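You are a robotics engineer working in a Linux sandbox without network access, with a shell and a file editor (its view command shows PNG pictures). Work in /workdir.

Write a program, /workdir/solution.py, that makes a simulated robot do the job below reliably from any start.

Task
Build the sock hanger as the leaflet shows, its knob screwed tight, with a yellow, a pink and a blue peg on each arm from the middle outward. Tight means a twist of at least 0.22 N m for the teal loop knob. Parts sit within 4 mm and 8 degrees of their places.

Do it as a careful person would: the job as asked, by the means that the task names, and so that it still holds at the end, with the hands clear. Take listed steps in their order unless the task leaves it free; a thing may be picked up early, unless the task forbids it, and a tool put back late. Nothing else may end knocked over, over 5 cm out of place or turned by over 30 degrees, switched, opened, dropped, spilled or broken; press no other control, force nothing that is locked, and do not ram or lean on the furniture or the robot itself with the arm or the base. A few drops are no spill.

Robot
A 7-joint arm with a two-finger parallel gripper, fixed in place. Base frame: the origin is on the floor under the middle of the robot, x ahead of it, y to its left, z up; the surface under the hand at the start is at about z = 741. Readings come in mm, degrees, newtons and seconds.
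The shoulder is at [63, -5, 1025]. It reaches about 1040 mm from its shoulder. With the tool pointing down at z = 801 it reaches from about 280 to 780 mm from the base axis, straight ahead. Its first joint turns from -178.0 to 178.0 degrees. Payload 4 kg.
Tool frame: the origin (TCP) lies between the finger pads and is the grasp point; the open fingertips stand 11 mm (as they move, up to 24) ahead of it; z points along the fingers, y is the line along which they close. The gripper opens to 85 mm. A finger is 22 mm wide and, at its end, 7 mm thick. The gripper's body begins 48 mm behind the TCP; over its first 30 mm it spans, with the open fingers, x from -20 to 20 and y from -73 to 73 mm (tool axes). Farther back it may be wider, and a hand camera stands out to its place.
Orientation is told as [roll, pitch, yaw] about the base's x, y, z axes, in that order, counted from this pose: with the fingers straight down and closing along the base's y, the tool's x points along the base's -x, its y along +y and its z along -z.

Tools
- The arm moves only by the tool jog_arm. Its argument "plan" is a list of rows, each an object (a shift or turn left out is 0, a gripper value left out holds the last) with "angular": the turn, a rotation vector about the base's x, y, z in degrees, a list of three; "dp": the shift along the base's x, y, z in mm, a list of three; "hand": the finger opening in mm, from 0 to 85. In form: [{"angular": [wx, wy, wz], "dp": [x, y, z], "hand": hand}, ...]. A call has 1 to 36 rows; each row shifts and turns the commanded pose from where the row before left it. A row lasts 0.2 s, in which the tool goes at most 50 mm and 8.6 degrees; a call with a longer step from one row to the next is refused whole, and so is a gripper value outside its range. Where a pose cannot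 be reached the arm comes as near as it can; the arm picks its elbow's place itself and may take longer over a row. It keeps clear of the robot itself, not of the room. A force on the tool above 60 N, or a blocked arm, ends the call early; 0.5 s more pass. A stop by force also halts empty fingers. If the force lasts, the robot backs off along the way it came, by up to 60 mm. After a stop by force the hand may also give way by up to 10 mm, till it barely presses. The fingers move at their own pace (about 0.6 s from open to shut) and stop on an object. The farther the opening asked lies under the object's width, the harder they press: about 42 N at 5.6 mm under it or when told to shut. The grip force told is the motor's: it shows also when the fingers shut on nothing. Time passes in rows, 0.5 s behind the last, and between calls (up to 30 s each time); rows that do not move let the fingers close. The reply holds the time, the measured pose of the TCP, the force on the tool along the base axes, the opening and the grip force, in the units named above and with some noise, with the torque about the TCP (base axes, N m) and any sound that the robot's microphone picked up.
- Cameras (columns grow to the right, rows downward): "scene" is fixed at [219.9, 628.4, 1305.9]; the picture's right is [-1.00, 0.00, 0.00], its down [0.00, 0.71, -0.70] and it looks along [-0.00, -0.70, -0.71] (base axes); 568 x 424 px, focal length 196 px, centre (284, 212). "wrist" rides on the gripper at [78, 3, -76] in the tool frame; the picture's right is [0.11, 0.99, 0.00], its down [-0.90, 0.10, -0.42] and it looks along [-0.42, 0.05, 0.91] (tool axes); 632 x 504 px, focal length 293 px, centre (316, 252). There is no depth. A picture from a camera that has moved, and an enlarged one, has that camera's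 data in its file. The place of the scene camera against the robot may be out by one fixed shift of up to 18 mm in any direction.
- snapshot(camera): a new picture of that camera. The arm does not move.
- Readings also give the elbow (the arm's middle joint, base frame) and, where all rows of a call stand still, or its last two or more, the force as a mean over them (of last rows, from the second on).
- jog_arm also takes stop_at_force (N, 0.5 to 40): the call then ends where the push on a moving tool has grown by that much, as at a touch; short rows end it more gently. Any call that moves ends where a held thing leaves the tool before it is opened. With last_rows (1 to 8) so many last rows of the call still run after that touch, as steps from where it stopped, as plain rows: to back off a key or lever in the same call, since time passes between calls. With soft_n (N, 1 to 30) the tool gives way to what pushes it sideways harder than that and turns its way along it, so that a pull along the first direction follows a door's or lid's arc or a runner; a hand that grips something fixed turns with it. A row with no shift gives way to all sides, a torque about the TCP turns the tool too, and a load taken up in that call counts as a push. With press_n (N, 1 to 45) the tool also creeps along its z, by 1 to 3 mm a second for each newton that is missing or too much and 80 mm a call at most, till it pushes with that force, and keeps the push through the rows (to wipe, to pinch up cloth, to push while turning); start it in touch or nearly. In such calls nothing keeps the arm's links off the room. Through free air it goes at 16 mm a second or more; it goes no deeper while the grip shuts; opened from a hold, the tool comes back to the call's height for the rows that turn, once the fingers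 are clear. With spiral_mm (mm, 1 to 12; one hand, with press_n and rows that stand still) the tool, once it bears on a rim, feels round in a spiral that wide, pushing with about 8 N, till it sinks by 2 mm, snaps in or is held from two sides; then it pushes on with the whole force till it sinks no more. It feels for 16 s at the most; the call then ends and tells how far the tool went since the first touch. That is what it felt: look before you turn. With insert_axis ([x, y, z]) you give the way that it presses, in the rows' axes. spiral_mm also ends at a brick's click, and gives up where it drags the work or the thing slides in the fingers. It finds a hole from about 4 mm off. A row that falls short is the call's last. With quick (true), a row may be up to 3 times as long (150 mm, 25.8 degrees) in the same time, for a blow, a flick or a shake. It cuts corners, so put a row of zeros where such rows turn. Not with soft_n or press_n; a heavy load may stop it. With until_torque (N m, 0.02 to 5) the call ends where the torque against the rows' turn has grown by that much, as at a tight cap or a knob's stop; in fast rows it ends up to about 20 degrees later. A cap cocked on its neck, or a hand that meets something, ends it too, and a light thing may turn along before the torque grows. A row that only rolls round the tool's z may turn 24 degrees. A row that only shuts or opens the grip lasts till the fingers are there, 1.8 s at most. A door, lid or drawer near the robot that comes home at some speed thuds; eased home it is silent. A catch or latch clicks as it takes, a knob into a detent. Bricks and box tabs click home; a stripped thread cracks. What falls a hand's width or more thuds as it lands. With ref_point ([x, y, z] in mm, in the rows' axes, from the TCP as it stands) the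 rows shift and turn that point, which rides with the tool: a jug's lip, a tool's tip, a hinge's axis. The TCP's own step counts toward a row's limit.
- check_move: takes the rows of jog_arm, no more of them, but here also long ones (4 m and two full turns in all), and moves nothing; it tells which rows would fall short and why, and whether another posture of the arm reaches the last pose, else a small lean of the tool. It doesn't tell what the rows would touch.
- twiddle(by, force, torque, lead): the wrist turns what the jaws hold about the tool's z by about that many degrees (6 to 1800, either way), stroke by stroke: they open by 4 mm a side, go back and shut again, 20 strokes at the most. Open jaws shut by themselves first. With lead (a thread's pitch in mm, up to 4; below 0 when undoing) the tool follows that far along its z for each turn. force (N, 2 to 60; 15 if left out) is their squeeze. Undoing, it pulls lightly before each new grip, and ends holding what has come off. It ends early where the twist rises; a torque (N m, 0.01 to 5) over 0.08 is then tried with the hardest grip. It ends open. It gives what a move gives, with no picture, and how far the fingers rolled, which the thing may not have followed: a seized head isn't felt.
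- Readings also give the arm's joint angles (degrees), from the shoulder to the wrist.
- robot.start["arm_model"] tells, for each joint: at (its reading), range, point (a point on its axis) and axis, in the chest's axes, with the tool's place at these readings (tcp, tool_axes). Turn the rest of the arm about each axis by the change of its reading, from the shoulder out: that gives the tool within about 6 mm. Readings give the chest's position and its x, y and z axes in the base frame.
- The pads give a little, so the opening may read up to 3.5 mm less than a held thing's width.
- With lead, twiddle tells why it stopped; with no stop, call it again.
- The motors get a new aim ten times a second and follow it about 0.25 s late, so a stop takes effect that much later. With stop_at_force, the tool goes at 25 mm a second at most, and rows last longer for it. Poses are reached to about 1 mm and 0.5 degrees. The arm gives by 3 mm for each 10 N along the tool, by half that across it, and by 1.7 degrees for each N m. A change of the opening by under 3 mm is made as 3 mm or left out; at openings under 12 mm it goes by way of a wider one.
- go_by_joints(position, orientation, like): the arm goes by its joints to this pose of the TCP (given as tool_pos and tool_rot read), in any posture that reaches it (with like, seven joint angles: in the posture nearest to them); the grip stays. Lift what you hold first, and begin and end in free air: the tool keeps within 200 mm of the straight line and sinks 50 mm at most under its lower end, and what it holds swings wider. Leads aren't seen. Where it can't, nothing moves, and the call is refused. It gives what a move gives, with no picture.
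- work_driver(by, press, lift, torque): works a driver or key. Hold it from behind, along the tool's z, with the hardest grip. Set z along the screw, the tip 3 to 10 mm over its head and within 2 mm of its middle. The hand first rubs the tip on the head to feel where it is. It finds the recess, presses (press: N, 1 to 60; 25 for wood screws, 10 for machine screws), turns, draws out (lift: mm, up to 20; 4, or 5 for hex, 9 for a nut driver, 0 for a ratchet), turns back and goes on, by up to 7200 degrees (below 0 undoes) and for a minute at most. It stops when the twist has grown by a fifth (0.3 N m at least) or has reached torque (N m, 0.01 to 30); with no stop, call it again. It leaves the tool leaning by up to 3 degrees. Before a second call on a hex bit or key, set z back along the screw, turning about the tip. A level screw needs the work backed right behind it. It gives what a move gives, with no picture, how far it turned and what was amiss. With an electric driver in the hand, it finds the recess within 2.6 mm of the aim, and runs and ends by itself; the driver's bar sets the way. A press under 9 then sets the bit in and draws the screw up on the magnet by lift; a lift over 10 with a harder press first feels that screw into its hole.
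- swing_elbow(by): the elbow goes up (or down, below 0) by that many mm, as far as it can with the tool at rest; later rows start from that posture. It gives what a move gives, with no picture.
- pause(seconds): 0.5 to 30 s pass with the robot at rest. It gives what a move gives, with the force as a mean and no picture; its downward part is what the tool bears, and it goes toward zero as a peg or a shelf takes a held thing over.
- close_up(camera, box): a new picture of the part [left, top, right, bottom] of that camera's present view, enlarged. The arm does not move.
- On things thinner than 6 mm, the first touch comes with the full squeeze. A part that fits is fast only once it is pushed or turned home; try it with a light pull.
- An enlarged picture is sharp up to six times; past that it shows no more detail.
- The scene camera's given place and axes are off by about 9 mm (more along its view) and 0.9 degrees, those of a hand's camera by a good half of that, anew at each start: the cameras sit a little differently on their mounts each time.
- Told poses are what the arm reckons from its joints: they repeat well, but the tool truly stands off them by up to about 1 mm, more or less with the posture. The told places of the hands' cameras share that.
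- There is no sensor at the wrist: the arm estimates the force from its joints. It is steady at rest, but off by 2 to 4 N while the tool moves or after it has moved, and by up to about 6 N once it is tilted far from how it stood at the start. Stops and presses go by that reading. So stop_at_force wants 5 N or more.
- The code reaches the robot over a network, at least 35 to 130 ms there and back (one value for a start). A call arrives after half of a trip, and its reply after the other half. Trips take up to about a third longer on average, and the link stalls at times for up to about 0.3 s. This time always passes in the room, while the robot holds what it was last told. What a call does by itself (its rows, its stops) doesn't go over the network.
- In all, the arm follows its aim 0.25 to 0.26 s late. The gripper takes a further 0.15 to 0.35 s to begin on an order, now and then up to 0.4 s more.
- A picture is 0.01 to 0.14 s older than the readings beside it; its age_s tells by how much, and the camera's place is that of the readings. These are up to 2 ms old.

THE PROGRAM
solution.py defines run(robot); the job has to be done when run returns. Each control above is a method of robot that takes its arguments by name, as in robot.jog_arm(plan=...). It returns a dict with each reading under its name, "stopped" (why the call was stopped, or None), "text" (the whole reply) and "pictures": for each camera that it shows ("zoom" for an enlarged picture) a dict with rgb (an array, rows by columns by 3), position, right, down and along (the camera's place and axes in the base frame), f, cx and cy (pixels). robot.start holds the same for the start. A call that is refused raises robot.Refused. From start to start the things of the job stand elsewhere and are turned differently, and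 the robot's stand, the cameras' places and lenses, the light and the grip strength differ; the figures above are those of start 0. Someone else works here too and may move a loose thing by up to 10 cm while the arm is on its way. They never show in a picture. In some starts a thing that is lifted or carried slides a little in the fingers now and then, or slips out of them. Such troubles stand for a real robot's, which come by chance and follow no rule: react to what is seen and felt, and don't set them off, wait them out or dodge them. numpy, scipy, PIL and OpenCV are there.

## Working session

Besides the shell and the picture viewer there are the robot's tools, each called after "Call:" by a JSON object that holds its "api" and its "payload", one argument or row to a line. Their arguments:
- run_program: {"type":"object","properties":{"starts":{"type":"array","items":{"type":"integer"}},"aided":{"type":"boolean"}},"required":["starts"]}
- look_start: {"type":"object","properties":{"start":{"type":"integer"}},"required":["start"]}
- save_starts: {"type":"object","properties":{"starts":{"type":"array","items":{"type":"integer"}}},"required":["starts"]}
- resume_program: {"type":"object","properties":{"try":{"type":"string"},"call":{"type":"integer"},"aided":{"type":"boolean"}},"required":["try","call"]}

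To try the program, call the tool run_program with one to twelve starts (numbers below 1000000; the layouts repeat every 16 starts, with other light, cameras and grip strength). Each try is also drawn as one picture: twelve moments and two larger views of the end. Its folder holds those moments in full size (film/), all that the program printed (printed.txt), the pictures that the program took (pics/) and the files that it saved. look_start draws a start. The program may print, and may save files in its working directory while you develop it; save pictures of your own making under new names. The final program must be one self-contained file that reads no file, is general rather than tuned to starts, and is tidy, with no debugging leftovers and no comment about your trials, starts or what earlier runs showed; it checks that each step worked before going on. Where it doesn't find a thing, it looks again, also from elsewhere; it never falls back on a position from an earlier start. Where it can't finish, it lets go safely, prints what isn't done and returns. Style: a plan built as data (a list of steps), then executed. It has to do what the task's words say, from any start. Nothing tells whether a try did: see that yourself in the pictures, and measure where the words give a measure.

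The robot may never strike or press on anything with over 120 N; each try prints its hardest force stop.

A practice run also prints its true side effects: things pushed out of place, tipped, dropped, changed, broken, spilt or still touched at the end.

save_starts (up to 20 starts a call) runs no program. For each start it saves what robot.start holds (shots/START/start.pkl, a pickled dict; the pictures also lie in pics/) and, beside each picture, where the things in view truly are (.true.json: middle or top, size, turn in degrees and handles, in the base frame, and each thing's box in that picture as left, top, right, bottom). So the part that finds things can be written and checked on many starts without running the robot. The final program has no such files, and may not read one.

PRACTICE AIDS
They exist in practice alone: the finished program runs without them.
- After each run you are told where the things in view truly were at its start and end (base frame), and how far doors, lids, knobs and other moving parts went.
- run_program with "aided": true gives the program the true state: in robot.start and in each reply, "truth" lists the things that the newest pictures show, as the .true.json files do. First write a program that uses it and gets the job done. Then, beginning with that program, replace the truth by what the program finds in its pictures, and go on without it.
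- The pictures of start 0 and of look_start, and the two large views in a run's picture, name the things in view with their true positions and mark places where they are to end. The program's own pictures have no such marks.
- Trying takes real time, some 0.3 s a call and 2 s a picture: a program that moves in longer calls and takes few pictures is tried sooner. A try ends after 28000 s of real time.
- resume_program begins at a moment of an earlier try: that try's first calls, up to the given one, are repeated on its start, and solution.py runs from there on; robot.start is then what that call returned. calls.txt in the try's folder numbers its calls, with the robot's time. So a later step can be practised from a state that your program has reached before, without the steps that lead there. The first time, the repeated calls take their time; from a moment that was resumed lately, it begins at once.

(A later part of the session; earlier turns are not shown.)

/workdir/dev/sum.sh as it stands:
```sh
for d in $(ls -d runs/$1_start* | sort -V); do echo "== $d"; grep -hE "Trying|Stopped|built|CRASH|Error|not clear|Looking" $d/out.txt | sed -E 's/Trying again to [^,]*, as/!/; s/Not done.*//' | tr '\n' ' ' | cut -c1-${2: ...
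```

View /workdir/runs/020_start1/film.png

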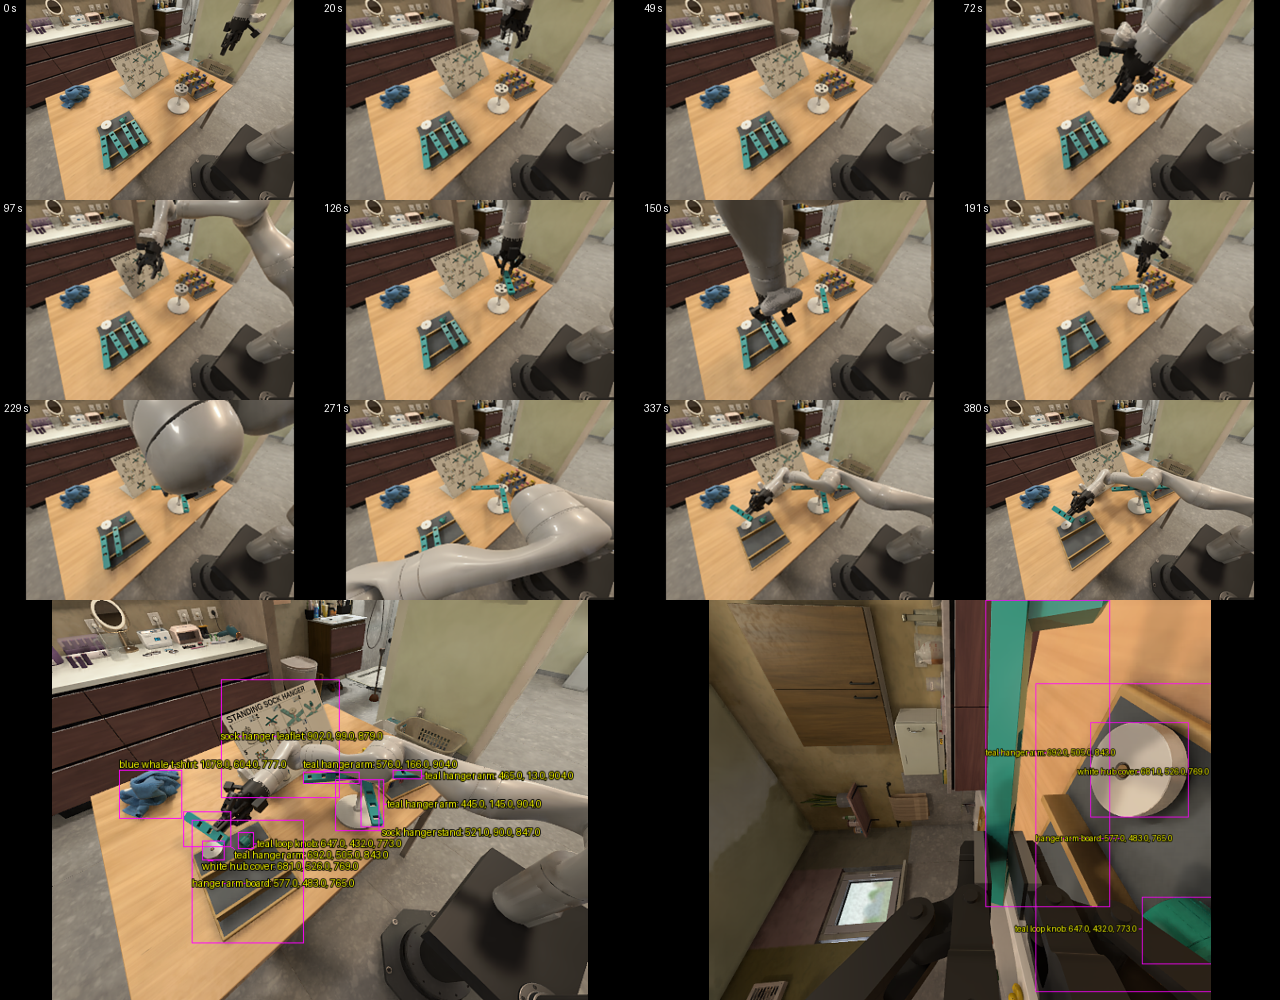

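```bash
cd /workdir && ls && ls dev src 2>/dev/null | head -100 && wc -l src/* dev/src/* 2>/dev/null; sh dev/sum.sh 020
```

```text
dev
pics
runs
shots
solution.py
src
start0
dev:
base.py
build.py
cal.pkl
cal0.py
calls.py
dry.py
dry2.py
dry3.py
dv.py
ed.py
fixt.pkl
leaf.pkl
mont.py
moves.py
parts.pkl
pics.py
rec.py
show.sh
slides.py
sol.py
sum.sh
t1.py
t10.py
t11.py
t12.py
t13.py
t14.py
t2.py
t20.py
t21.py
t22.py
t23.py
t24.py
t25.py
t26.py
t27.py
t28.py
t29.py
t3.py
t30.py
t31.py
t32.py
t33.py
t34.py
t35.py
t36.py
t37.py
t4.py
t5.py
t6.py
t7.py
t8.py
t9.py
x_knob.py
x_peg.py
x_phys.py
x_res.py
x_scout.py
x_survey.py

src:
00_head.py
10_shapes.py
15_kinds.py
20_vision.py
25_search.py
30_scene.py
40_arm.py
50_pilot.py
60_scout.py
65_planner.py
70_handler.py
80_builder.py
    83 src/00_head.py
   303 src/10_shapes.py
   136 src/15_kinds.py
   236 src/20_vision.py
   115 src/25_search.py
   142 src/30_scene.py
   203 src/40_arm.py
   127 src/50_pilot.py
   171 src/60_scout.py
   154 src/65_planner.py
   193 src/70_handler.py
   266 src/80_builder.py
  2129 total
== runs/020_start0
[200] ! the knob does not lie as expected. [765] The hanger is built. 

== runs/020_start1
[111] ! the fingers did not get the arm. [172] ! the arm was stopped: stopped in row 7: the arm was blocked (forearm on something outside); the commanded pose is now the measured one. [175] ! the arm was stopped: stopped in row 7: the arm was blocked (forearm on something outside); the commanded pose is now the measured one. [178] ! the arm was stopped: stopped in row 7: the arm was blocked (forearm on something outside); the commanded pose is now the measured one. [181] ! the arm was stopped: stopped in row 7: the

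== runs/020_start2
[365] ! the knob does not get tight. [830] ! the blue peg does not go in. [830] ! the blue peg cannot be set down with this grip. [830] ! the blue peg cannot be set down with this grip. [830] ! the blue peg cannot be set down with this grip. [830] ! the blue peg cannot be set down with this grip. [830] Stopped, as the blue peg cannot be set down with this grip.  [830] The hand is not clear, as the blue peg cannot be set down with this grip. 

== runs/020_start4
[701] ! the blue peg does not go in. [702] ! the arm does not get where it is sent. [703] ! the arm does not get where it is sent. [704] ! the arm does not get where it is sent. [776] ! the blue peg does not go in. [776] Stopped, as the blue peg cannot be set down with this grip.  [776] The hand is not clear, as the blue peg cannot be set down with this grip. 

== runs/020_start5
[154] ! the arm slipped out of the fingers. [174] ! the part is out of the hand's reach. [184] ! the part is out of the hand's reach. [201] ! the part is out of the hand's reach. [211] ! the part is out of the hand's reach. [224] Stopped, as the part is out of the hand's reach.  

== runs/020_start6
[83] ! the arm does not lie as expected. [537] ! the yellow peg does not go in. [537] ! the yellow peg cannot be set down with this grip. [537] ! the yellow peg cannot be set down with this grip. [537] ! the yellow peg cannot be set down with this grip. [537] ! the yellow peg cannot be set down with this grip. [537] Stopped, as the yellow peg cannot be set down with this grip.  [537] The hand is not clear, as the yellow peg cannot be set down with this grip. 

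== runs/020_start7
[714] The hanger is built. 

== runs/020_start10
[291] ! the knob does not lie as expected. [320] ! the knob does not lie as expected. [355] ! the knob does not lie as expected. [378] ! the knob does not lie as expected. [426] ! the knob does not lie as expected. [461] Stopped, as the knob does not lie as expected.  

== runs/020_start11
[218] ! the knob does not lie as expected. [232] ! the part is out of the hand's reach. [242] ! the part is out of the hand's reach. [255] ! the part is out of the hand's reach. [268] ! the part is out of the hand's reach. [281] Stopped, as the part is out of the hand's reach.  

== runs/020_start12
[57] ! the knob does not lie as expected. [85] ! the knob does not lie as expected. [113] ! the knob does not lie as expected. [233] ! the fingers met something on their way to the arm. [346] ! the knob does not lie as expected. [526] ! the yellow peg on arm 2 is not in its place. [640] ! the yellow peg on arm 4 is not in its place. [673] ! the part is out of the hand's reach. [683] ! the part is out of the hand's reach. [693] ! the part is out of the hand's reach. [736] ! the yellow peg does not lie as expected. [

== runs/020_start13
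[143] ! the arm slipped out of the fingers. [459] ! the arm does not get where it is sent. [459] ! the pink peg cannot be set down with this grip. [459] ! the pink peg cannot be set down with this grip. [459] ! the pink peg cannot be set down with this grip. [459] ! the pink peg cannot be set down with this grip. [459] Stopped, as the pink peg cannot be set down with this grip.  [459] The hand is not clear, as the pink peg cannot be set down with this grip. 

== runs/020_start14
[32] Looking again, as the views of the stand do not agree. [79] Looking again, as the views of the stand do not agree. [79] ! the kit was not found. [114] Looking again, as the views of the stand do not agree. [152] Looking again, as the views of the stand do not agree. [152] ! the kit was not found. [190] Looking again, as the views of the stand do not agree. [238] Looking again, as the views of the stand do not agree. [238] ! the kit was not found. [276] Looking again, as the views of the stand do not agree. [32
```

```bash
cd /workdir && cat src/00_head.py src/15_kinds.py
```

```text
"""Builds the standing sock hanger: four arms, the cover, the knob, then twelve pegs.

Every thing is a union of convex solids. Its pose comes from fitting that model's edges to
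pictures of the wrist camera, which is first calibrated on the hub. The same models serve to
choose grips that are in reach and clear of the surroundings. Lengths are mm, angles degrees.
"""
import contextlib
import copy
import functools
import itertools
from dataclasses import dataclass, field

import cv2
import numpy as np
from scipy.optimize import least_squares
from scipy.spatial import ConvexHull
from scipy.spatial.distance import cdist
from scipy.spatial.transform import Rotation

UP = np.array([0.0, 0.0, 1.0])
DOWN = np.diag([-1.0, 1.0, -1.0, 1.0])
ROUGH_TABLE = 741.0
ROUGH_CAMERA = (78.0, 0.0, -76.0)


class Trouble(Exception):
    """A step did not work out."""


# ---------------------------------------------------------------- poses

def pose(rotation=np.eye(3), place=(0, 0, 0)):
    frame = np.eye(4)
    frame[:3, :3] = rotation
    frame[:3, 3] = place
    return frame


def shift(x=0.0, y=0.0, z=0.0):
    return pose(place=(x, y, z))


def turn(x=0.0, y=0.0, z=0.0):
    return pose(cv2.Rodrigues(np.radians([x, y, z], dtype=float))[0])


def inverse(frame):
    return np.linalg.inv(frame)


def carry(frame, points):
    return np.asarray(points, float) @ frame[:3, :3].T + frame[:3, 3]


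def unit(vectors):
    return vectors / (np.linalg.norm(vectors, axis=-1, keepdims=True) + 1e-12)


def turn_between(start, end):
    """The rotation vector, in base axes, that takes one frame's axes to the other's."""
    return Rotation.from_matrix(end[:3, :3] @ start[:3, :3].T).as_rotvec(degrees=True)


def gap(start, end):
    """Distance and angle between two frames."""
    return np.linalg.norm(end[:3, 3] - start[:3, 3]), np.linalg.norm(turn_between(start, end))


def angle(a, b):
    return np.degrees(np.arccos(np.clip(unit(a) @ unit(b), -1, 1)))


def swing(a, b):
    """The shortest rotation that takes direction a to direction b."""
    return turn(*(unit(np.cross(a, b)) * angle(a, b)))


def bearing(vector):
    return np.degrees(np.arctan2(vector[1], vector[0]))


def wrap(degrees):
    return (degrees + 180) % 360 - 180
# ---------------------------------------------------------------- the kit

PEGS = ("yellow peg", "pink peg", "blue peg")
BOTH_WAYS = (0, -12, 12, -24, 24, -35, 35, -45, 45)
STEEP = (35, 45, 53)
ALL_ROUND = tuple(range(0, 360, 15))


@dataclass(eq=False)
class Grip:
    """The tool's frame in a part's frame."""
    frame: np.ndarray
    width: float
    cost: float


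def grips(floor, width, tilts, cost=0.0, cants=(0,)):
    """Grips from above that close along the y of the frame floor and reach down to its origin.

    A tilt is a lean about the closing line, a cant a lean across it.
    """
    found = []
    for tilt, cant, flip in itertools.product(tilts, cants, (0, 180)):
        corner = 11 * np.sin(np.radians(tilt))
        frame = (floor @ turn(x=cant) @ shift(corner, 0, abs(corner)) @ turn(y=-tilt) @ turn(z=flip) @ DOWN
                 @ shift(z=-fingertip(width)))
        found.append(Grip(frame, width, cost + (tilt / 45) ** 2 + abs(cant) / 10))
    return found


def end_on(grip):
    """Whether, with the tool at this frame of a peg, the camera looks along the shank."""
    return angle(carry(grip, ROUGH_CAMERA), UP) < 25


@dataclass
class Lie:
    """How a part is turned as it is let go and once it has settled; an arm may bridge the tray's walls."""
    released: np.ndarray
    settled: np.ndarray
    cost: float = 0.0
    bridging: bool = False


@dataclass
class Kind:
    """A sort of thing.

    Each rest is a way it may be found lying, with the height of its middle over the table;
    twins are poses that look much the same, and spins the turns about its z that change nothing.
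    Grips are firm enough for mounting it, holds only for laying it down anew in one of its lies.
    Pushes are ways for the shut fingers to bear on its top.
    """
    shape: Shape
    rests: list
    yaw_step: int
    twins: list = field(default_factory=list)
    spins: tuple = (0,)
    grips: list = field(default_factory=list)
    holds: list = field(default_factory=list)
    lies: list = field(default_factory=list)
    pushes: list = field(default_factory=list)


def pushes_on(height):
    return [push for spin in (0, 90) for push in grips(turn(z=spin) @ shift(z=height), 0, BOTH_WAYS)]


def arm_kind(scale):
    width, height = scale * BAR_WIDTH, scale * BAR_HEIGHT
    firm, holds = grips(shift(14, 0, 1.5), width, (0, -12, 12, -24, 24)), []
    faces = [(shift(z=-3), width, 0)] + [(shift(z=height / 2) @ turn(x=side) @ shift(z=-6), height, 1) for side in (-90, 90)]
    underside = (shift(z=height - 1.5) @ turn(x=180), width, 0)
    for x, (floor, across, cost) in itertools.product((32, 45, 60, 80, 105), faces):
        firm += grips(shift(x) @ floor, across, BOTH_WAYS, cost + x / 60)
    edges = [(floor @ shift(z=9), across, 2) for floor, across, _ in faces[1:]]
    for x, (floor, across, cost) in itertools.product((35, 65, 105), [faces[0], underside, *edges]):
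        holds += grips(shift(x) @ floor, across, (0, -20, 20, -40, 40), cost + x / 60, (0, -15, 15, -24, 24, -33, 33))
    for grip in firm:
        camera_faces_away_from_hub = grip.frame[0, 0] > 0
        grip.cost += 3 * camera_faces_away_from_hub
    floors = [shift(z=-3) @ turn(x=180)] + [shift(z=z) @ turn(x=side) @ shift(z=-9) for z in (-10, -17) for side in (-90, 90)]
    for floor in floors:
        holds += grips(floor @ turn(z=90), scale * TENON_LENGTH, (*BOTH_WAYS, -53, 53), 1)
    slope = turn(y=np.degrees(np.arctan(TENON_DEPTH / BAR_END)))
    lies = ([Lie(turn(x=roll), turn(), abs(roll) / 15, True) for roll in (0, -25, 25, -40, 40, -55, 55)]
            + [Lie(lie, lie, cost) for lie, cost in ((slope, 0.5), (turn(x=-90), 5), (turn(x=90), 5), (turn(x=180), 12))])
    bar = shift(scale * BAR_MIDDLE, 0, height / 2)
    return Kind(arm_shape(scale), [(turn(), 30), (turn(y=12), 10), (turn(x=90), 18), (turn(x=-90), 18), (turn(x=180), 22)],
                5, [bar @ turn(*axis) @ inverse(bar) for axis in 180 * np.eye(3)], (0,), firm, holds, lies, pushes_on(height))


def cover_kind(scale):
    firm = [grip for spin in ALL_ROUND for z, cost in ((-2, 0), (1.5, 1.5))
            for grip in grips(turn(z=spin) @ shift(z=z), 2 * scale * COVER_RADIUS, (0, 12, 24, 30, 40, *STEEP), cost)]
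    return Kind(cover_shape(scale), [(turn(), 21), (turn(), 8)], 180, [], ALL_ROUND, firm, [], [Lie(turn(), turn())])


def knob_kind(scale):
    width, length = 2 * scale * KNOB_RADIUS, scale * (LOOP_HEIGHT + LOOP_RADIUS + LOOP_WIRE)
    lying, firm, holds = turn(y=90), [], []
    for spin in ALL_ROUND:
        firm += grips(turn(z=spin) @ shift(z=4), width, (0, 12, 24))
        for z, cost in ((2, 0), (6, 0.5)):
            firm += grips(turn(z=spin) @ shift(-5, 0, z), width, STEEP, cost)
        for past, z, cost in ((10, 10, 0), (4, 10, 1.5), (4, 16, 2)):
            holds += grips(turn(z=spin) @ shift(past, 0, z) @ inverse(lying), width, BOTH_WAYS, cost)
        holds += grips(turn(z=spin) @ shift(9, 0, length / 2) @ inverse(lying) @ turn(z=90), length, (0,), 2)
    return Kind(knob_shape(scale), [(turn(), 28)] + [(lying @ turn(z=a), 22) for a in (0, 60, 120)], 15,
                [turn(z=a) for a in (36, 72, 108, 144)], ALL_ROUND, firm, holds, [Lie(turn(), turn()), Lie(lying, lying, 2)])


def peg_kind(scale, colour):
    thickness, width, lying = scale * HEAD_THICKNESS, scale * HEAD_WIDTH, turn(y=90)
    firm = grips(turn(z=90) @ shift(z=2.5), thickness, BOTH_WAYS) + grips(shift(z=2.5), width, BOTH_WAYS, 1)
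    for spin in (0, 180):
        firm += grips(turn(z=spin + 90) @ shift(-8, 0, 0), thickness, STEEP, 2)
        firm += grips(turn(z=spin) @ shift(-12, 0, -7.5), width, (35, 45), 2)
        for side, across, down in ((0, width, 4), (90, thickness, 6)):
            firm += grips(turn(z=spin + side) @ shift(down, 0, HEAD_HEIGHT / 2) @ inverse(lying), across, (*BOTH_WAYS, -53, 53), 4)
    for grip in firm:
        grip.cost += end_on(grip.frame) * (7 if grip.width == width else 1.5)
    holds = []
    for floor in (turn(z=spin) @ shift(4) @ inverse(lying) for spin in (0, 180)):
        holds += grips(shift(z=-scale * WAIST_DEPTH) @ floor, scale * JAW_WIDTH, BOTH_WAYS, 5)
        holds += grips(shift(z=scale * (HEAD_HEIGHT - SHANK_LENGTH) / 2) @ floor @ turn(z=90),
                       scale * (HEAD_HEIGHT + SHANK_LENGTH), (*BOTH_WAYS, -6, 6), 6)
    lies = [Lie(lie, lie, 3) for way in (-1, 1) for lie in (turn(y=90 * way), turn(x=82 * way))]
    return Kind(peg_shape(scale, colour), [(lying, 10)], 10, [turn(z=90)], (0, 180), firm, holds, lies, pushes_on(scale * HEAD_HEIGHT))


def kinds_of(scale):
    return {"tray": Kind(tray_shape(scale), [(turn(), MAT_HEIGHT)], 4, [turn(z=180)]),
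            "rack": Kind(rack_shape(scale), [(turn(), MAT_HEIGHT)], 4),
            "arm": arm_kind(scale), "cover": cover_kind(scale), "knob": knob_kind(scale),
            **{name: peg_kind(scale, name.split()[0]) for name in PEGS}}
```

```bash
cd /workdir && cat src/70_handler.py src/80_builder.py
```

```text
# ---------------------------------------------------------------- taking and putting

FIRM = 15.0


class Handler:
    """Picks parts up and puts them down."""

    def __init__(self, scout):
        self.scout, self.pilot, self.arm, self.scene = scout, scout.pilot, scout.arm, scout.scene
        self.planner = Planner(self.arm.reach, self.scene)
        self.move = None

    def reach_for(self, part, grip, slack):
        """Brings the open fingers round a part, after a last look at it."""
        arm, scene = self.arm, self.scene
        near = arm.reach.drawn_in(part.frame @ grip.frame @ shift(z=-BACK))
        self.pilot.rise()
        arm.grip(grip.width + 2 * self.planner.play(part, grip))
        self.pilot.hover(near)
        if self.scout.check_hanger(glance=True):
            raise Trouble("the stand has been moved")
        self.pilot.travel(near)
        views = [arm.look(part.points, 20)]
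        seen = scene.locate(part, views, slack, circle(5, 0, 6))
        note("  seen", inverse(part.frame) @ seen.frame, seen.quality)  #D
        if seen.quality < 0.5 or scene.righted(seen, views, part) is not seen:
            if part in scene.loose:
                scene.loose.remove(part)
            raise Trouble(f"the {part.kind} does not lie as expected")
        part.frame = seen.frame
        tool = part.frame @ grip.frame
        arm.slide(tool @ shift(z=-32))
        if not all(arm.creep(tool @ shift(z=-left)) for left in (18, 4, 0)) and gap(arm.frame, tool)[0] > 3:
            self.back_off()
            raise Trouble(f"the fingers met something on their way to the {part.kind}")

    def take(self, move):
        arm, part, grip, self.move = self.arm, move.part, move.grip, move
        note("take", part.kind, part.frame, "grip", grip.frame, grip.width, grip.cost, self.planner.play(part, grip))  #D
        self.reach_for(part, grip, HANGING if hangs(part) else (5, 5, 0.7, 2.5, 2.5, 5))
        arm.grip(0)
        note("  shut", arm.opening, inverse(part.frame @ grip.frame) @ arm.frame, arm.force)  #D
        self.scene.loose.remove(part)
        if abs(arm.opening - grip.width) > 4:
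            self.let_go(max(arm.opening, grip.width))
            raise Trouble(f"the fingers did not get the {part.kind}")
        arm.held = part.at(inverse(arm.frame) @ part.frame)
        arm.held.frame[1, 3] = inverse(grip.frame)[1, 3]
        arm.slide(shift(z=self.planner.lift_of(part)) @ arm.frame, 10)

    def view_held(self, points=np.zeros((0, 3))):
        """Measures how the part sits in the fingers, in a picture that also shows the points."""
        def slipped(tilt, sag):
            guess = held.at(shift(z=-sag) @ pads @ turn(y=tilt) @ inverse(pads) @ held.frame)
            return fit(guess, [view], (3, 0.7, 0.7, 1.5, 0.1 if blind else 6, 0.5), 3, self.scene.things(), view.tool)

        arm = self.arm
        view = arm.look(np.vstack([arm.load(arm.frame)[0].points, points]))
        held = view.blockers.pop()
        blind = held.kind in PEGS and end_on(inverse(arm.held.frame))
        pads = view.tool @ shift(z=fingertip(arm.opening) - 7)
        seen = slipped(0, 0)
        for enough, tilts, sags in ((0.75, (0,) if blind else (0, -7, 7, -15, 15), (0, 3, 7)), (0.45, range(-90, 91, 10), (0,))):
            if seen.quality < enough:
                other = best(slipped(tilt, sag) for tilt in tilts for sag in sags)
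                seen = other if other.quality > seen.quality + 0.2 else seen
        note("  held", inverse(held.frame) @ seen.frame, seen.quality, arm.opening, "blind" * bool(blind))  #D
        arm.held = held.at(inverse(view.tool) @ (seen if seen.quality > 0.4 else held).frame, seen.quality)
        view.blockers += arm.load(view.tool)
        return view

    def line_up(self, host, seat):
        """Measures the held part and its host in one picture."""
        scene, view = self.scene, self.view_held(carry(host.frame @ seat, circle(40, 0)))
        if self.arm.held.quality <= 0.4:
            raise Trouble(f"the {self.arm.held.kind} sits askew in the fingers")
        if host is scene.stand:
            seen = scene.fit_hanger(host.frame, [view])
            note("  host", inverse(host.frame) @ seen.frame, seen.quality)  #D
            if seen.quality > 0.6:
                scene.move_hanger(seen.frame)
        elif host.kind == "arm":
            seen = scene.refit(host, [view], (3, 3, 0.1, 0.2, 0.2, 2))
            note("  host", inverse(host.frame) @ seen.frame, seen.quality)  #D
            if seen.quality > 0.6:
                host.frame = seen.frame

    def aim(self, goals):
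        """The easiest way on to one of the goals, with the part as it now sits in the fingers."""
        grip = Grip(inverse(self.arm.held.frame), self.move.grip.width, 0)
        move = self.planner.redirect(Move(self.move.part, grip), goals) or self.planner.redirect(self.move, goals)
        if not move:
            raise Trouble(f"the {self.arm.held.kind} cannot be set down with this grip")
        return move

    def enter(self, rim, radius):
        """Lowers the part by 6 mm from where it meets the rim, feeling round if it is held up."""
        arm = self.arm
        if not arm.creep(shift(z=1) @ rim):
            return False
        for step, sunk in ((4.5, 3.5), (2.5, 6)):
            arm.slide(shift(z=-step) @ arm.frame, 2)
            for share in (0.6, 1):
                if (arm.frame - rim)[2, 3] + sunk > 1.6:
                    note("  stir", sunk, (arm.frame - rim)[:3, 3], arm.force)  #D
                    arm.stir(share * radius)
            note("  entered", sunk, (arm.frame - rim)[:3, 3], arm.force)  #D
            if (arm.frame - rim)[2, 3] + sunk > 2.5:
                return False
        return True

    def insert(self, host, seats, depth):
        """Lowers the held part by depth into the handiest of the host's seats and lets go; gives that seat."""
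        def tool(height):
            return shift(z=height) @ host.frame @ seat @ inverse(arm.held.frame)

        arm, moved, snug = self.arm, True, host.kind == "arm"
        while moved:
            move = self.aim([Goal(host.frame @ seat) for seat in seats])
            seat, drop = inverse(host.frame) @ move.goal.frame, self.planner.drop(move)
            self.pilot.hover(tool(depth + 16))
            moved = self.scout.check_hanger(glance=host.kind == "rack")
        self.pilot.travel(tool(depth + 16))
        for radius in (2, 3, 4):
            for height in (7, 3):
                self.line_up(host, seat)
                arm.creep(tool(depth + height))
            free = arm.force
            if self.enter(tool(depth), radius):
                arm.creep(shift(z=(tool(drop) - arm.frame)[2, 3]) @ arm.frame, FIRM if snug else 7)
                if snug:
                    arm.press(tool(-2.5)[2, 3], free)
                self.view_held()
                off = inverse(host.frame @ seat) @ arm.frame @ arm.held.frame
                note("  down", drop, off, arm.force - free)  #D
                if (arm.held.quality > 0.4 and np.hypot(*off[:2, 3]) < 4 and angle(off[:3, 2], UP) < 10
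                        and off[2, 3] < max(drop + 3.5, depth - 12)):
                    self.let_go(move.grip.width)
                    return seat
            arm.slide(shift(z=(tool(depth + 10) - arm.frame)[2, 3]) @ arm.frame, 10)
            self.aim([Goal(host.frame @ seat)])
        raise Trouble(f"the {arm.held.kind} does not go in")

    def push_home(self, part, home):
        """Presses a part that stands proud down with the shut fingers."""
        def blocked(push):
            return 0 if all(self.planner.free_way(frame @ push.frame, 0, part) for frame in (part.frame, home)) else np.inf

        arm = self.arm
        push = cheapest(self.planner.takings(part.at(home), self.scene.kinds[part.kind].pushes), blocked)
        if not push:
            raise Trouble(f"the hand has no room over the {part.kind}")
        proud = (part.frame - home)[2, 3]
        tool = shift(z=proud) @ home @ push.frame
        note("push home", part.kind, proud)  #D
        self.pilot.rise()
        arm.grip(0)
        self.pilot.hover(shift(z=20) @ tool)
        if not self.scout.check_hanger():
            self.pilot.travel(shift(z=20) @ tool)
            free = arm.force
            arm.creep(shift(z=min(3 - proud, 0)) @ tool, FIRM)
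            arm.press(tool[2, 3] - proud - 2.5, free)
            arm.slide(shift(z=20) @ tool, 15)
            part.frame = home

    def set_down(self, goals):
        """Leaves the held part at the handiest of the resting places."""
        arm, scene, move = self.arm, self.scene, self.aim(goals)
        part, rack = move.part.at(move.goal.settled), scene.fixtures["rack"]
        note("set down", move.goal.frame)  #D
        if hangs(part):
            self.insert(rack, [inverse(rack.frame) @ move.goal.frame], scene.scale * SHANK_LENGTH)
        else:
            self.pilot.travel(shift(z=25) @ move.goal.frame @ move.grip.frame)
            self.view_held()
            arm.creep(shift(z=part.at(move.goal.frame).bottom - arm.load(arm.frame)[0].bottom + self.planner.drop(move)) @ arm.frame)
            self.let_go(move.grip.width)
        scene.loose.append(part)

    def unload(self):
        """Lays down what the fingers still hold."""
        if self.arm.held:
            self.set_down(self.planner.resting_places(self.move.part))

    def back_off(self):
        self.arm.slide(self.arm.reach.drawn_in(self.arm.frame @ shift(z=-BACK)), 15)

    def let_go(self, width):
        self.arm.held = None
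        self.arm.grip(width + 10)
        self.back_off()
# ---------------------------------------------------------------- the plan

TIGHT = 0.22
THREAD_PITCH = 1.25


@dataclass(frozen=True)
class Place:
    """Where a part belongs on its host, and how deep it goes in."""
    name: str
    kind: str
    host: str
    depth: float
    x: float = 0.0
    z: float = 0.0
    yaw: float = 0.0

    def seat(self, scale):
        return turn(z=self.yaw) @ shift(scale * self.x, 0, scale * self.z)

    def home(self, scene):
        return scene.hanger[self.host].frame @ self.seat(scene.scale)

    def model(self, scene):
        return Thing(self.kind, scene.kinds[self.kind].shape, self.home(scene))


def goals_at(places, scene):
    return [Goal(place.home(scene) @ turn(z=spin)) for place in places for spin in scene.kinds[place.kind].spins]


@dataclass(frozen=True)
class Step:
    """A method of the builder, with the places that it concerns."""
    title: str
    action: str
    places: tuple = ()


SOCKETS = tuple(Place(f"arm {side + 1}", "arm", "stand", TENON_DEPTH, SOCKET_OFFSET, yaw=90 * side) for side in range(4))
COVER = Place("cover", "cover", "stand", STUD_HEIGHT - BAR_HEIGHT, z=BAR_HEIGHT)
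KNOB_STARTED = Place("knob", "knob", "stand", KNOB_LEAD_IN, z=STUD_HEIGHT - KNOB_LEAD_IN)
KNOB = Place("knob", "knob", "stand", 0, z=BAR_HEIGHT + COVER_HEIGHT)
SLOTS = [tuple(Place(f"{peg} on {socket.name}", peg, socket.name, SHANK_LENGTH, SLOT_FIRST + rank * SLOT_PITCH, BAR_HEIGHT)
               for socket in SOCKETS) for rank, peg in enumerate(PEGS)]

PLAN = [
    Step("find the kit", "survey"),
    Step("clear the ground under the hanger", "clear_ground", (*SOCKETS, COVER, KNOB_STARTED, *itertools.chain(*SLOTS))),
    Step("set the four arms into the hub", "mount", SOCKETS),
    Step("lay the cover on the arms", "mount", (COVER,)),
    Step("set the knob on the stud", "mount", (KNOB_STARTED,)),
    Step("screw the knob tight", "tighten", (*SOCKETS, COVER, KNOB)),
    Step("hang a yellow peg in each inner slot", "mount", SLOTS[0]),
    Step("hang a pink peg in each middle slot", "mount", SLOTS[1]),
    Step("hang a blue peg in each outer slot", "mount", SLOTS[2]),
    Step("check the whole hanger", "review", (*SOCKETS, COVER, KNOB, *itertools.chain(*SLOTS))),
]


def surely_tight(twists):
    """Whether the latest torque readings lie above the mark by more than their noise explains."""
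    return any(np.mean(twists[-count:]) - 0.42 / np.sqrt(count) > TIGHT for count in range(3, len(twists) + 1))


class Builder:
    """Carries out the steps of the plan."""

    def __init__(self, robot):
        self.arm, self.scene = Arm(robot), Scene()
        self.pilot = Pilot(self.arm, self.scene)
        self.scout = Scout(self.pilot)
        self.handler = Handler(self.scout)
        self.planner = self.handler.planner
        self.clamped = False

    def perform(self, step):
        """Does a step; after a mishap it takes stock and tries again, as long as it gets on."""
        mishaps = []
        while True:
            try:
                if mishaps and step.places:
                    self.recover(step.places)
                return getattr(self, step.action)(*step.places)
            except Trouble as trouble:
                mishaps.append(len(self.scene.hanger))
                if mishaps.count(mishaps[-1]) > 5:
                    raise
                print(f"Trying again to {step.title}, as {trouble}.")

    def recover(self, places):
        self.handler.unload()
        near = self.arm.frame[:3, 3]
        self.step_back()
        empty = [place for place in places if place.name not in self.scene.hanger and self.scout.missing(place.kind)]
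        views = self.view_hanger() if empty else []
        for place in empty:
            part = self.sighting(place, views)
            if part and self.scout.missing(place.kind):
                self.scene.hanger[place.name] = part
                self.inspect(place, views)
        self.scout.restock(near)

    def survey(self):
        self.scout.survey()
        note("scale", self.scene.scale * 100, "table", self.scene.table, "fix", self.arm.fix)  #D

    def foresee(self, filled):
        """A planner for the scene as it will be once these places are filled."""
        later = self.planner.without(*(part for part in self.scene.loose if any(part.kind == place.kind for place in filled)))
        for place in filled:
            later.scene.hanger[place.name] = place.model(later.scene)
        return later

    def clear_ground(self, *places):
        """Moves those parts aside that the growing hanger would keep the hand from."""
        for part in list(self.scene.loose):
            own = [place for place in places if place.kind == part.kind]
            later = self.foresee(places[:places.index(own[0])])
            if part in self.scene.loose and not later.can_take(part) and self.planner.can_take(part):
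                self.shift_for_grip([part], goals_at(own, later.scene), later)

    def mount(self, *places):
        """Fills those places that are empty."""
        def awkward(part):
            return part.frame[2, 2] < 0.7 or np.linalg.norm((part.middle - scene.stand.middle)[:2]) < 200

        scene, name = self.scene, places[0].kind
        for _ in range(len(places) + 6):
            empty = [place for place in places if place.name not in scene.hanger]
            if not empty:
                return
            save_state(self.scout, name)  #D
            parts, goals = [part for part in scene.loose if part.kind == name], goals_at(empty, scene)
            move = self.planner.choose(filter(awkward, parts), goals) or self.planner.choose(parts, goals)
            if not move:
                self.shift_for_grip(parts, goals)
                continue
            place = min(empty, key=lambda place: gap(place.home(scene), move.goal.frame)[0])
            host, seats = scene.hanger[place.host], [place.seat(scene.scale) @ turn(z=spin) for spin in scene.kinds[name].spins]
            self.handler.take(move)
            seat = self.handler.insert(host, seats, scene.scale * place.depth)
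            scene.hanger[place.name] = move.part.at(host.frame @ seat)
            self.inspect(place, [self.arm.look(scene.hanger[place.name].points, 15)])
        raise Trouble(f"no grip suits the {name}")

    def shift_for_grip(self, parts, goals, later=None):
        """Lays one of the parts down anew, so that it can be gripped as the goals require."""
        move = next(filter(None, (self.planner.stopover(part, goals, later) for part in parts)), None)
        if not move:
            raise Trouble("the part is out of the hand's reach" if parts else "a part is missing")
        self.handler.take(move)
        self.handler.set_down([move.goal])
        self.scout.restock(move.goal.frame[:3, 3])

    def sighting(self, place, views):
        """The part that the views show in its place or part way in, or None."""
        scene = self.scene
        part = scene.hanger.get(place.name, place.model(scene))
        seen = scene.locate(part, views, (2, 2, 2, 3, 3, 5), [rise * UP for rise in np.arange(5, place.depth - 8, 6)])
        note("  sighting", place.name, inverse(place.home(self.scene)) @ seen.frame, seen.quality)  #D
        return seen if seen.quality > 0.5 else None

    def seated(self, place, part):
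        """Whether the part sits in its place; arms and cover lie a little askew till they are clamped."""
        home, spins = place.home(self.scene), self.scene.kinds[place.kind].spins
        skews = [gap(home @ turn(z=spin), part.frame)[1] for spin in spins]
        skew = angle(home[:3, 2], part.frame[:3, 2]) if len(spins) > 2 else min(skews)
        leeway = 2.7 if place.kind in PEGS else 4 if self.clamped else 6
        return np.linalg.norm(part.middle - part.at(home).middle) < leeway and skew < 8

    def inspect(self, place, views):
        """Makes sure that a part sits in its place, with a closer look and a push if need be."""
        scene, part = self.scene, self.scene.hanger[place.name]
        seen = self.sighting(place, views)
        for closer in range(3):
            if seen and self.seated(place, seen) and (closer or seen.quality > 0.65):
                break
            if closer:
                if not seen or seen.frame[2, 2] < 0.95 or not scene.kinds[place.kind].pushes:
                    break
                part.frame = seen.frame
                self.handler.push_home(part, place.home(scene))
            self.step_back()
            seen = self.sighting(place, self.scout.two_views(part.middle, part.radius + 10))
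        part.frame = (seen or part).frame
        if not seen or not self.seated(place, seen):
            del scene.hanger[place.name]
            scene.loose += [part] if seen else []
            raise Trouble(f"the {place.name} is not in its place")

    def step_back(self):
        self.pilot.rise()
        self.arm.grip(85)
        self.scout.check_hanger()

    def view_hanger(self):
        views = self.scout.two_views(self.scene.stand.frame[:3, 3], 180)
        seen = self.scene.fit_hanger(self.scene.stand.frame, views)
        if seen.quality > 0.6:
            self.scene.move_hanger(seen.frame)
        return views

    def tighten(self, *clamped):
        """Runs the knob down its thread, then turns it on by small steps till the twist is enough."""
        arm, scene, knob = self.arm, self.scene, self.scene.hanger["knob"]
        save_state(self.scout, "tighten")  #D
        knob.frame = shift(*scene.stand.frame[:2, 3], knob.frame[2, 3]) @ turn(z=bearing(knob.frame[:3, 0]))
        upright = [grip for grip in scene.kinds["knob"].grips if grip.frame[2, 2] < -0.999]
        grip = cheapest([(abs(arm.reach.joints(knob.frame @ grip.frame)[6] - 60), grip) for grip in upright],
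                        lambda grip: 0 if self.planner.play(knob, grip) else np.inf)
        if not grip:
            raise Trouble("the hand has no room over the knob")
        self.handler.reach_for(knob, grip, (1, 1, 1, 0.01, 0.01, 10))
        twists = []
        if any(arm.do("twiddle", by=720, force=20, torque=0.1, lead=THREAD_PITCH)["stopped"] for _ in range(6)):
            arm.follow(arm.reach.line(arm.frame, pose((knob.frame @ grip.frame)[:3, :3], arm.frame[:3, 3]),
                                      arm.spin_to(knob.frame @ grip.frame)))
            arm.grip(0)
            while len(twists) < 80 and not surely_tight(twists):
                twists.append(arm.do("jog_arm", plan=[{"angular": [0, 0, -2]}, {}, {}])["wrist_torque"][2])
        note("twists", np.array(twists), arm.force)  #D
        self.handler.let_go(grip.width)
        self.pilot.rise()
        arm.grip(85)
        for place in clamped if twists else ():
            scene.hanger[place.name].frame = place.home(scene)
        self.scout.check_hanger()
        views = self.view_hanger()
        knob.frame = best(fit(knob.at(knob.frame @ turn(z=yaw)), views, (1, 1, 3, 1, 1, 15), 3, scene.things(knob))
                          for yaw in range(0, 180, 20)).frame
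        if not surely_tight(twists):
            raise Trouble("the knob does not get tight")
        self.clamped = True
        for place in clamped:
            self.inspect(place, views)

    def review(self, *places):
        """Looks the hanger over, after hanging up any peg that has come off."""
        for place in places:
            self.mount(place)
        self.step_back()
        views = self.view_hanger()
        for place in places:
            self.inspect(place, views)

    def stand_clear(self):
        self.handler.unload()
        self.pilot.rise()
        self.arm.grip(85)
        self.arm.slide(self.arm.reach.drawn_in(shift(z=60) @ self.arm.frame))


def run(robot):
    builder, steps = Builder(robot), list(PLAN)
    try:
        while steps:
            builder.perform(steps[0])
            steps.pop(0)
        print("The hanger is built.")
    except Trouble as trouble:
        print(f"Stopped, as {trouble}. Not done: {'; '.join(step.title for step in steps)}.")
    try:
        builder.stand_clear()
    except Trouble as trouble:
        print(f"The hand is not clear, as {trouble}.")
```

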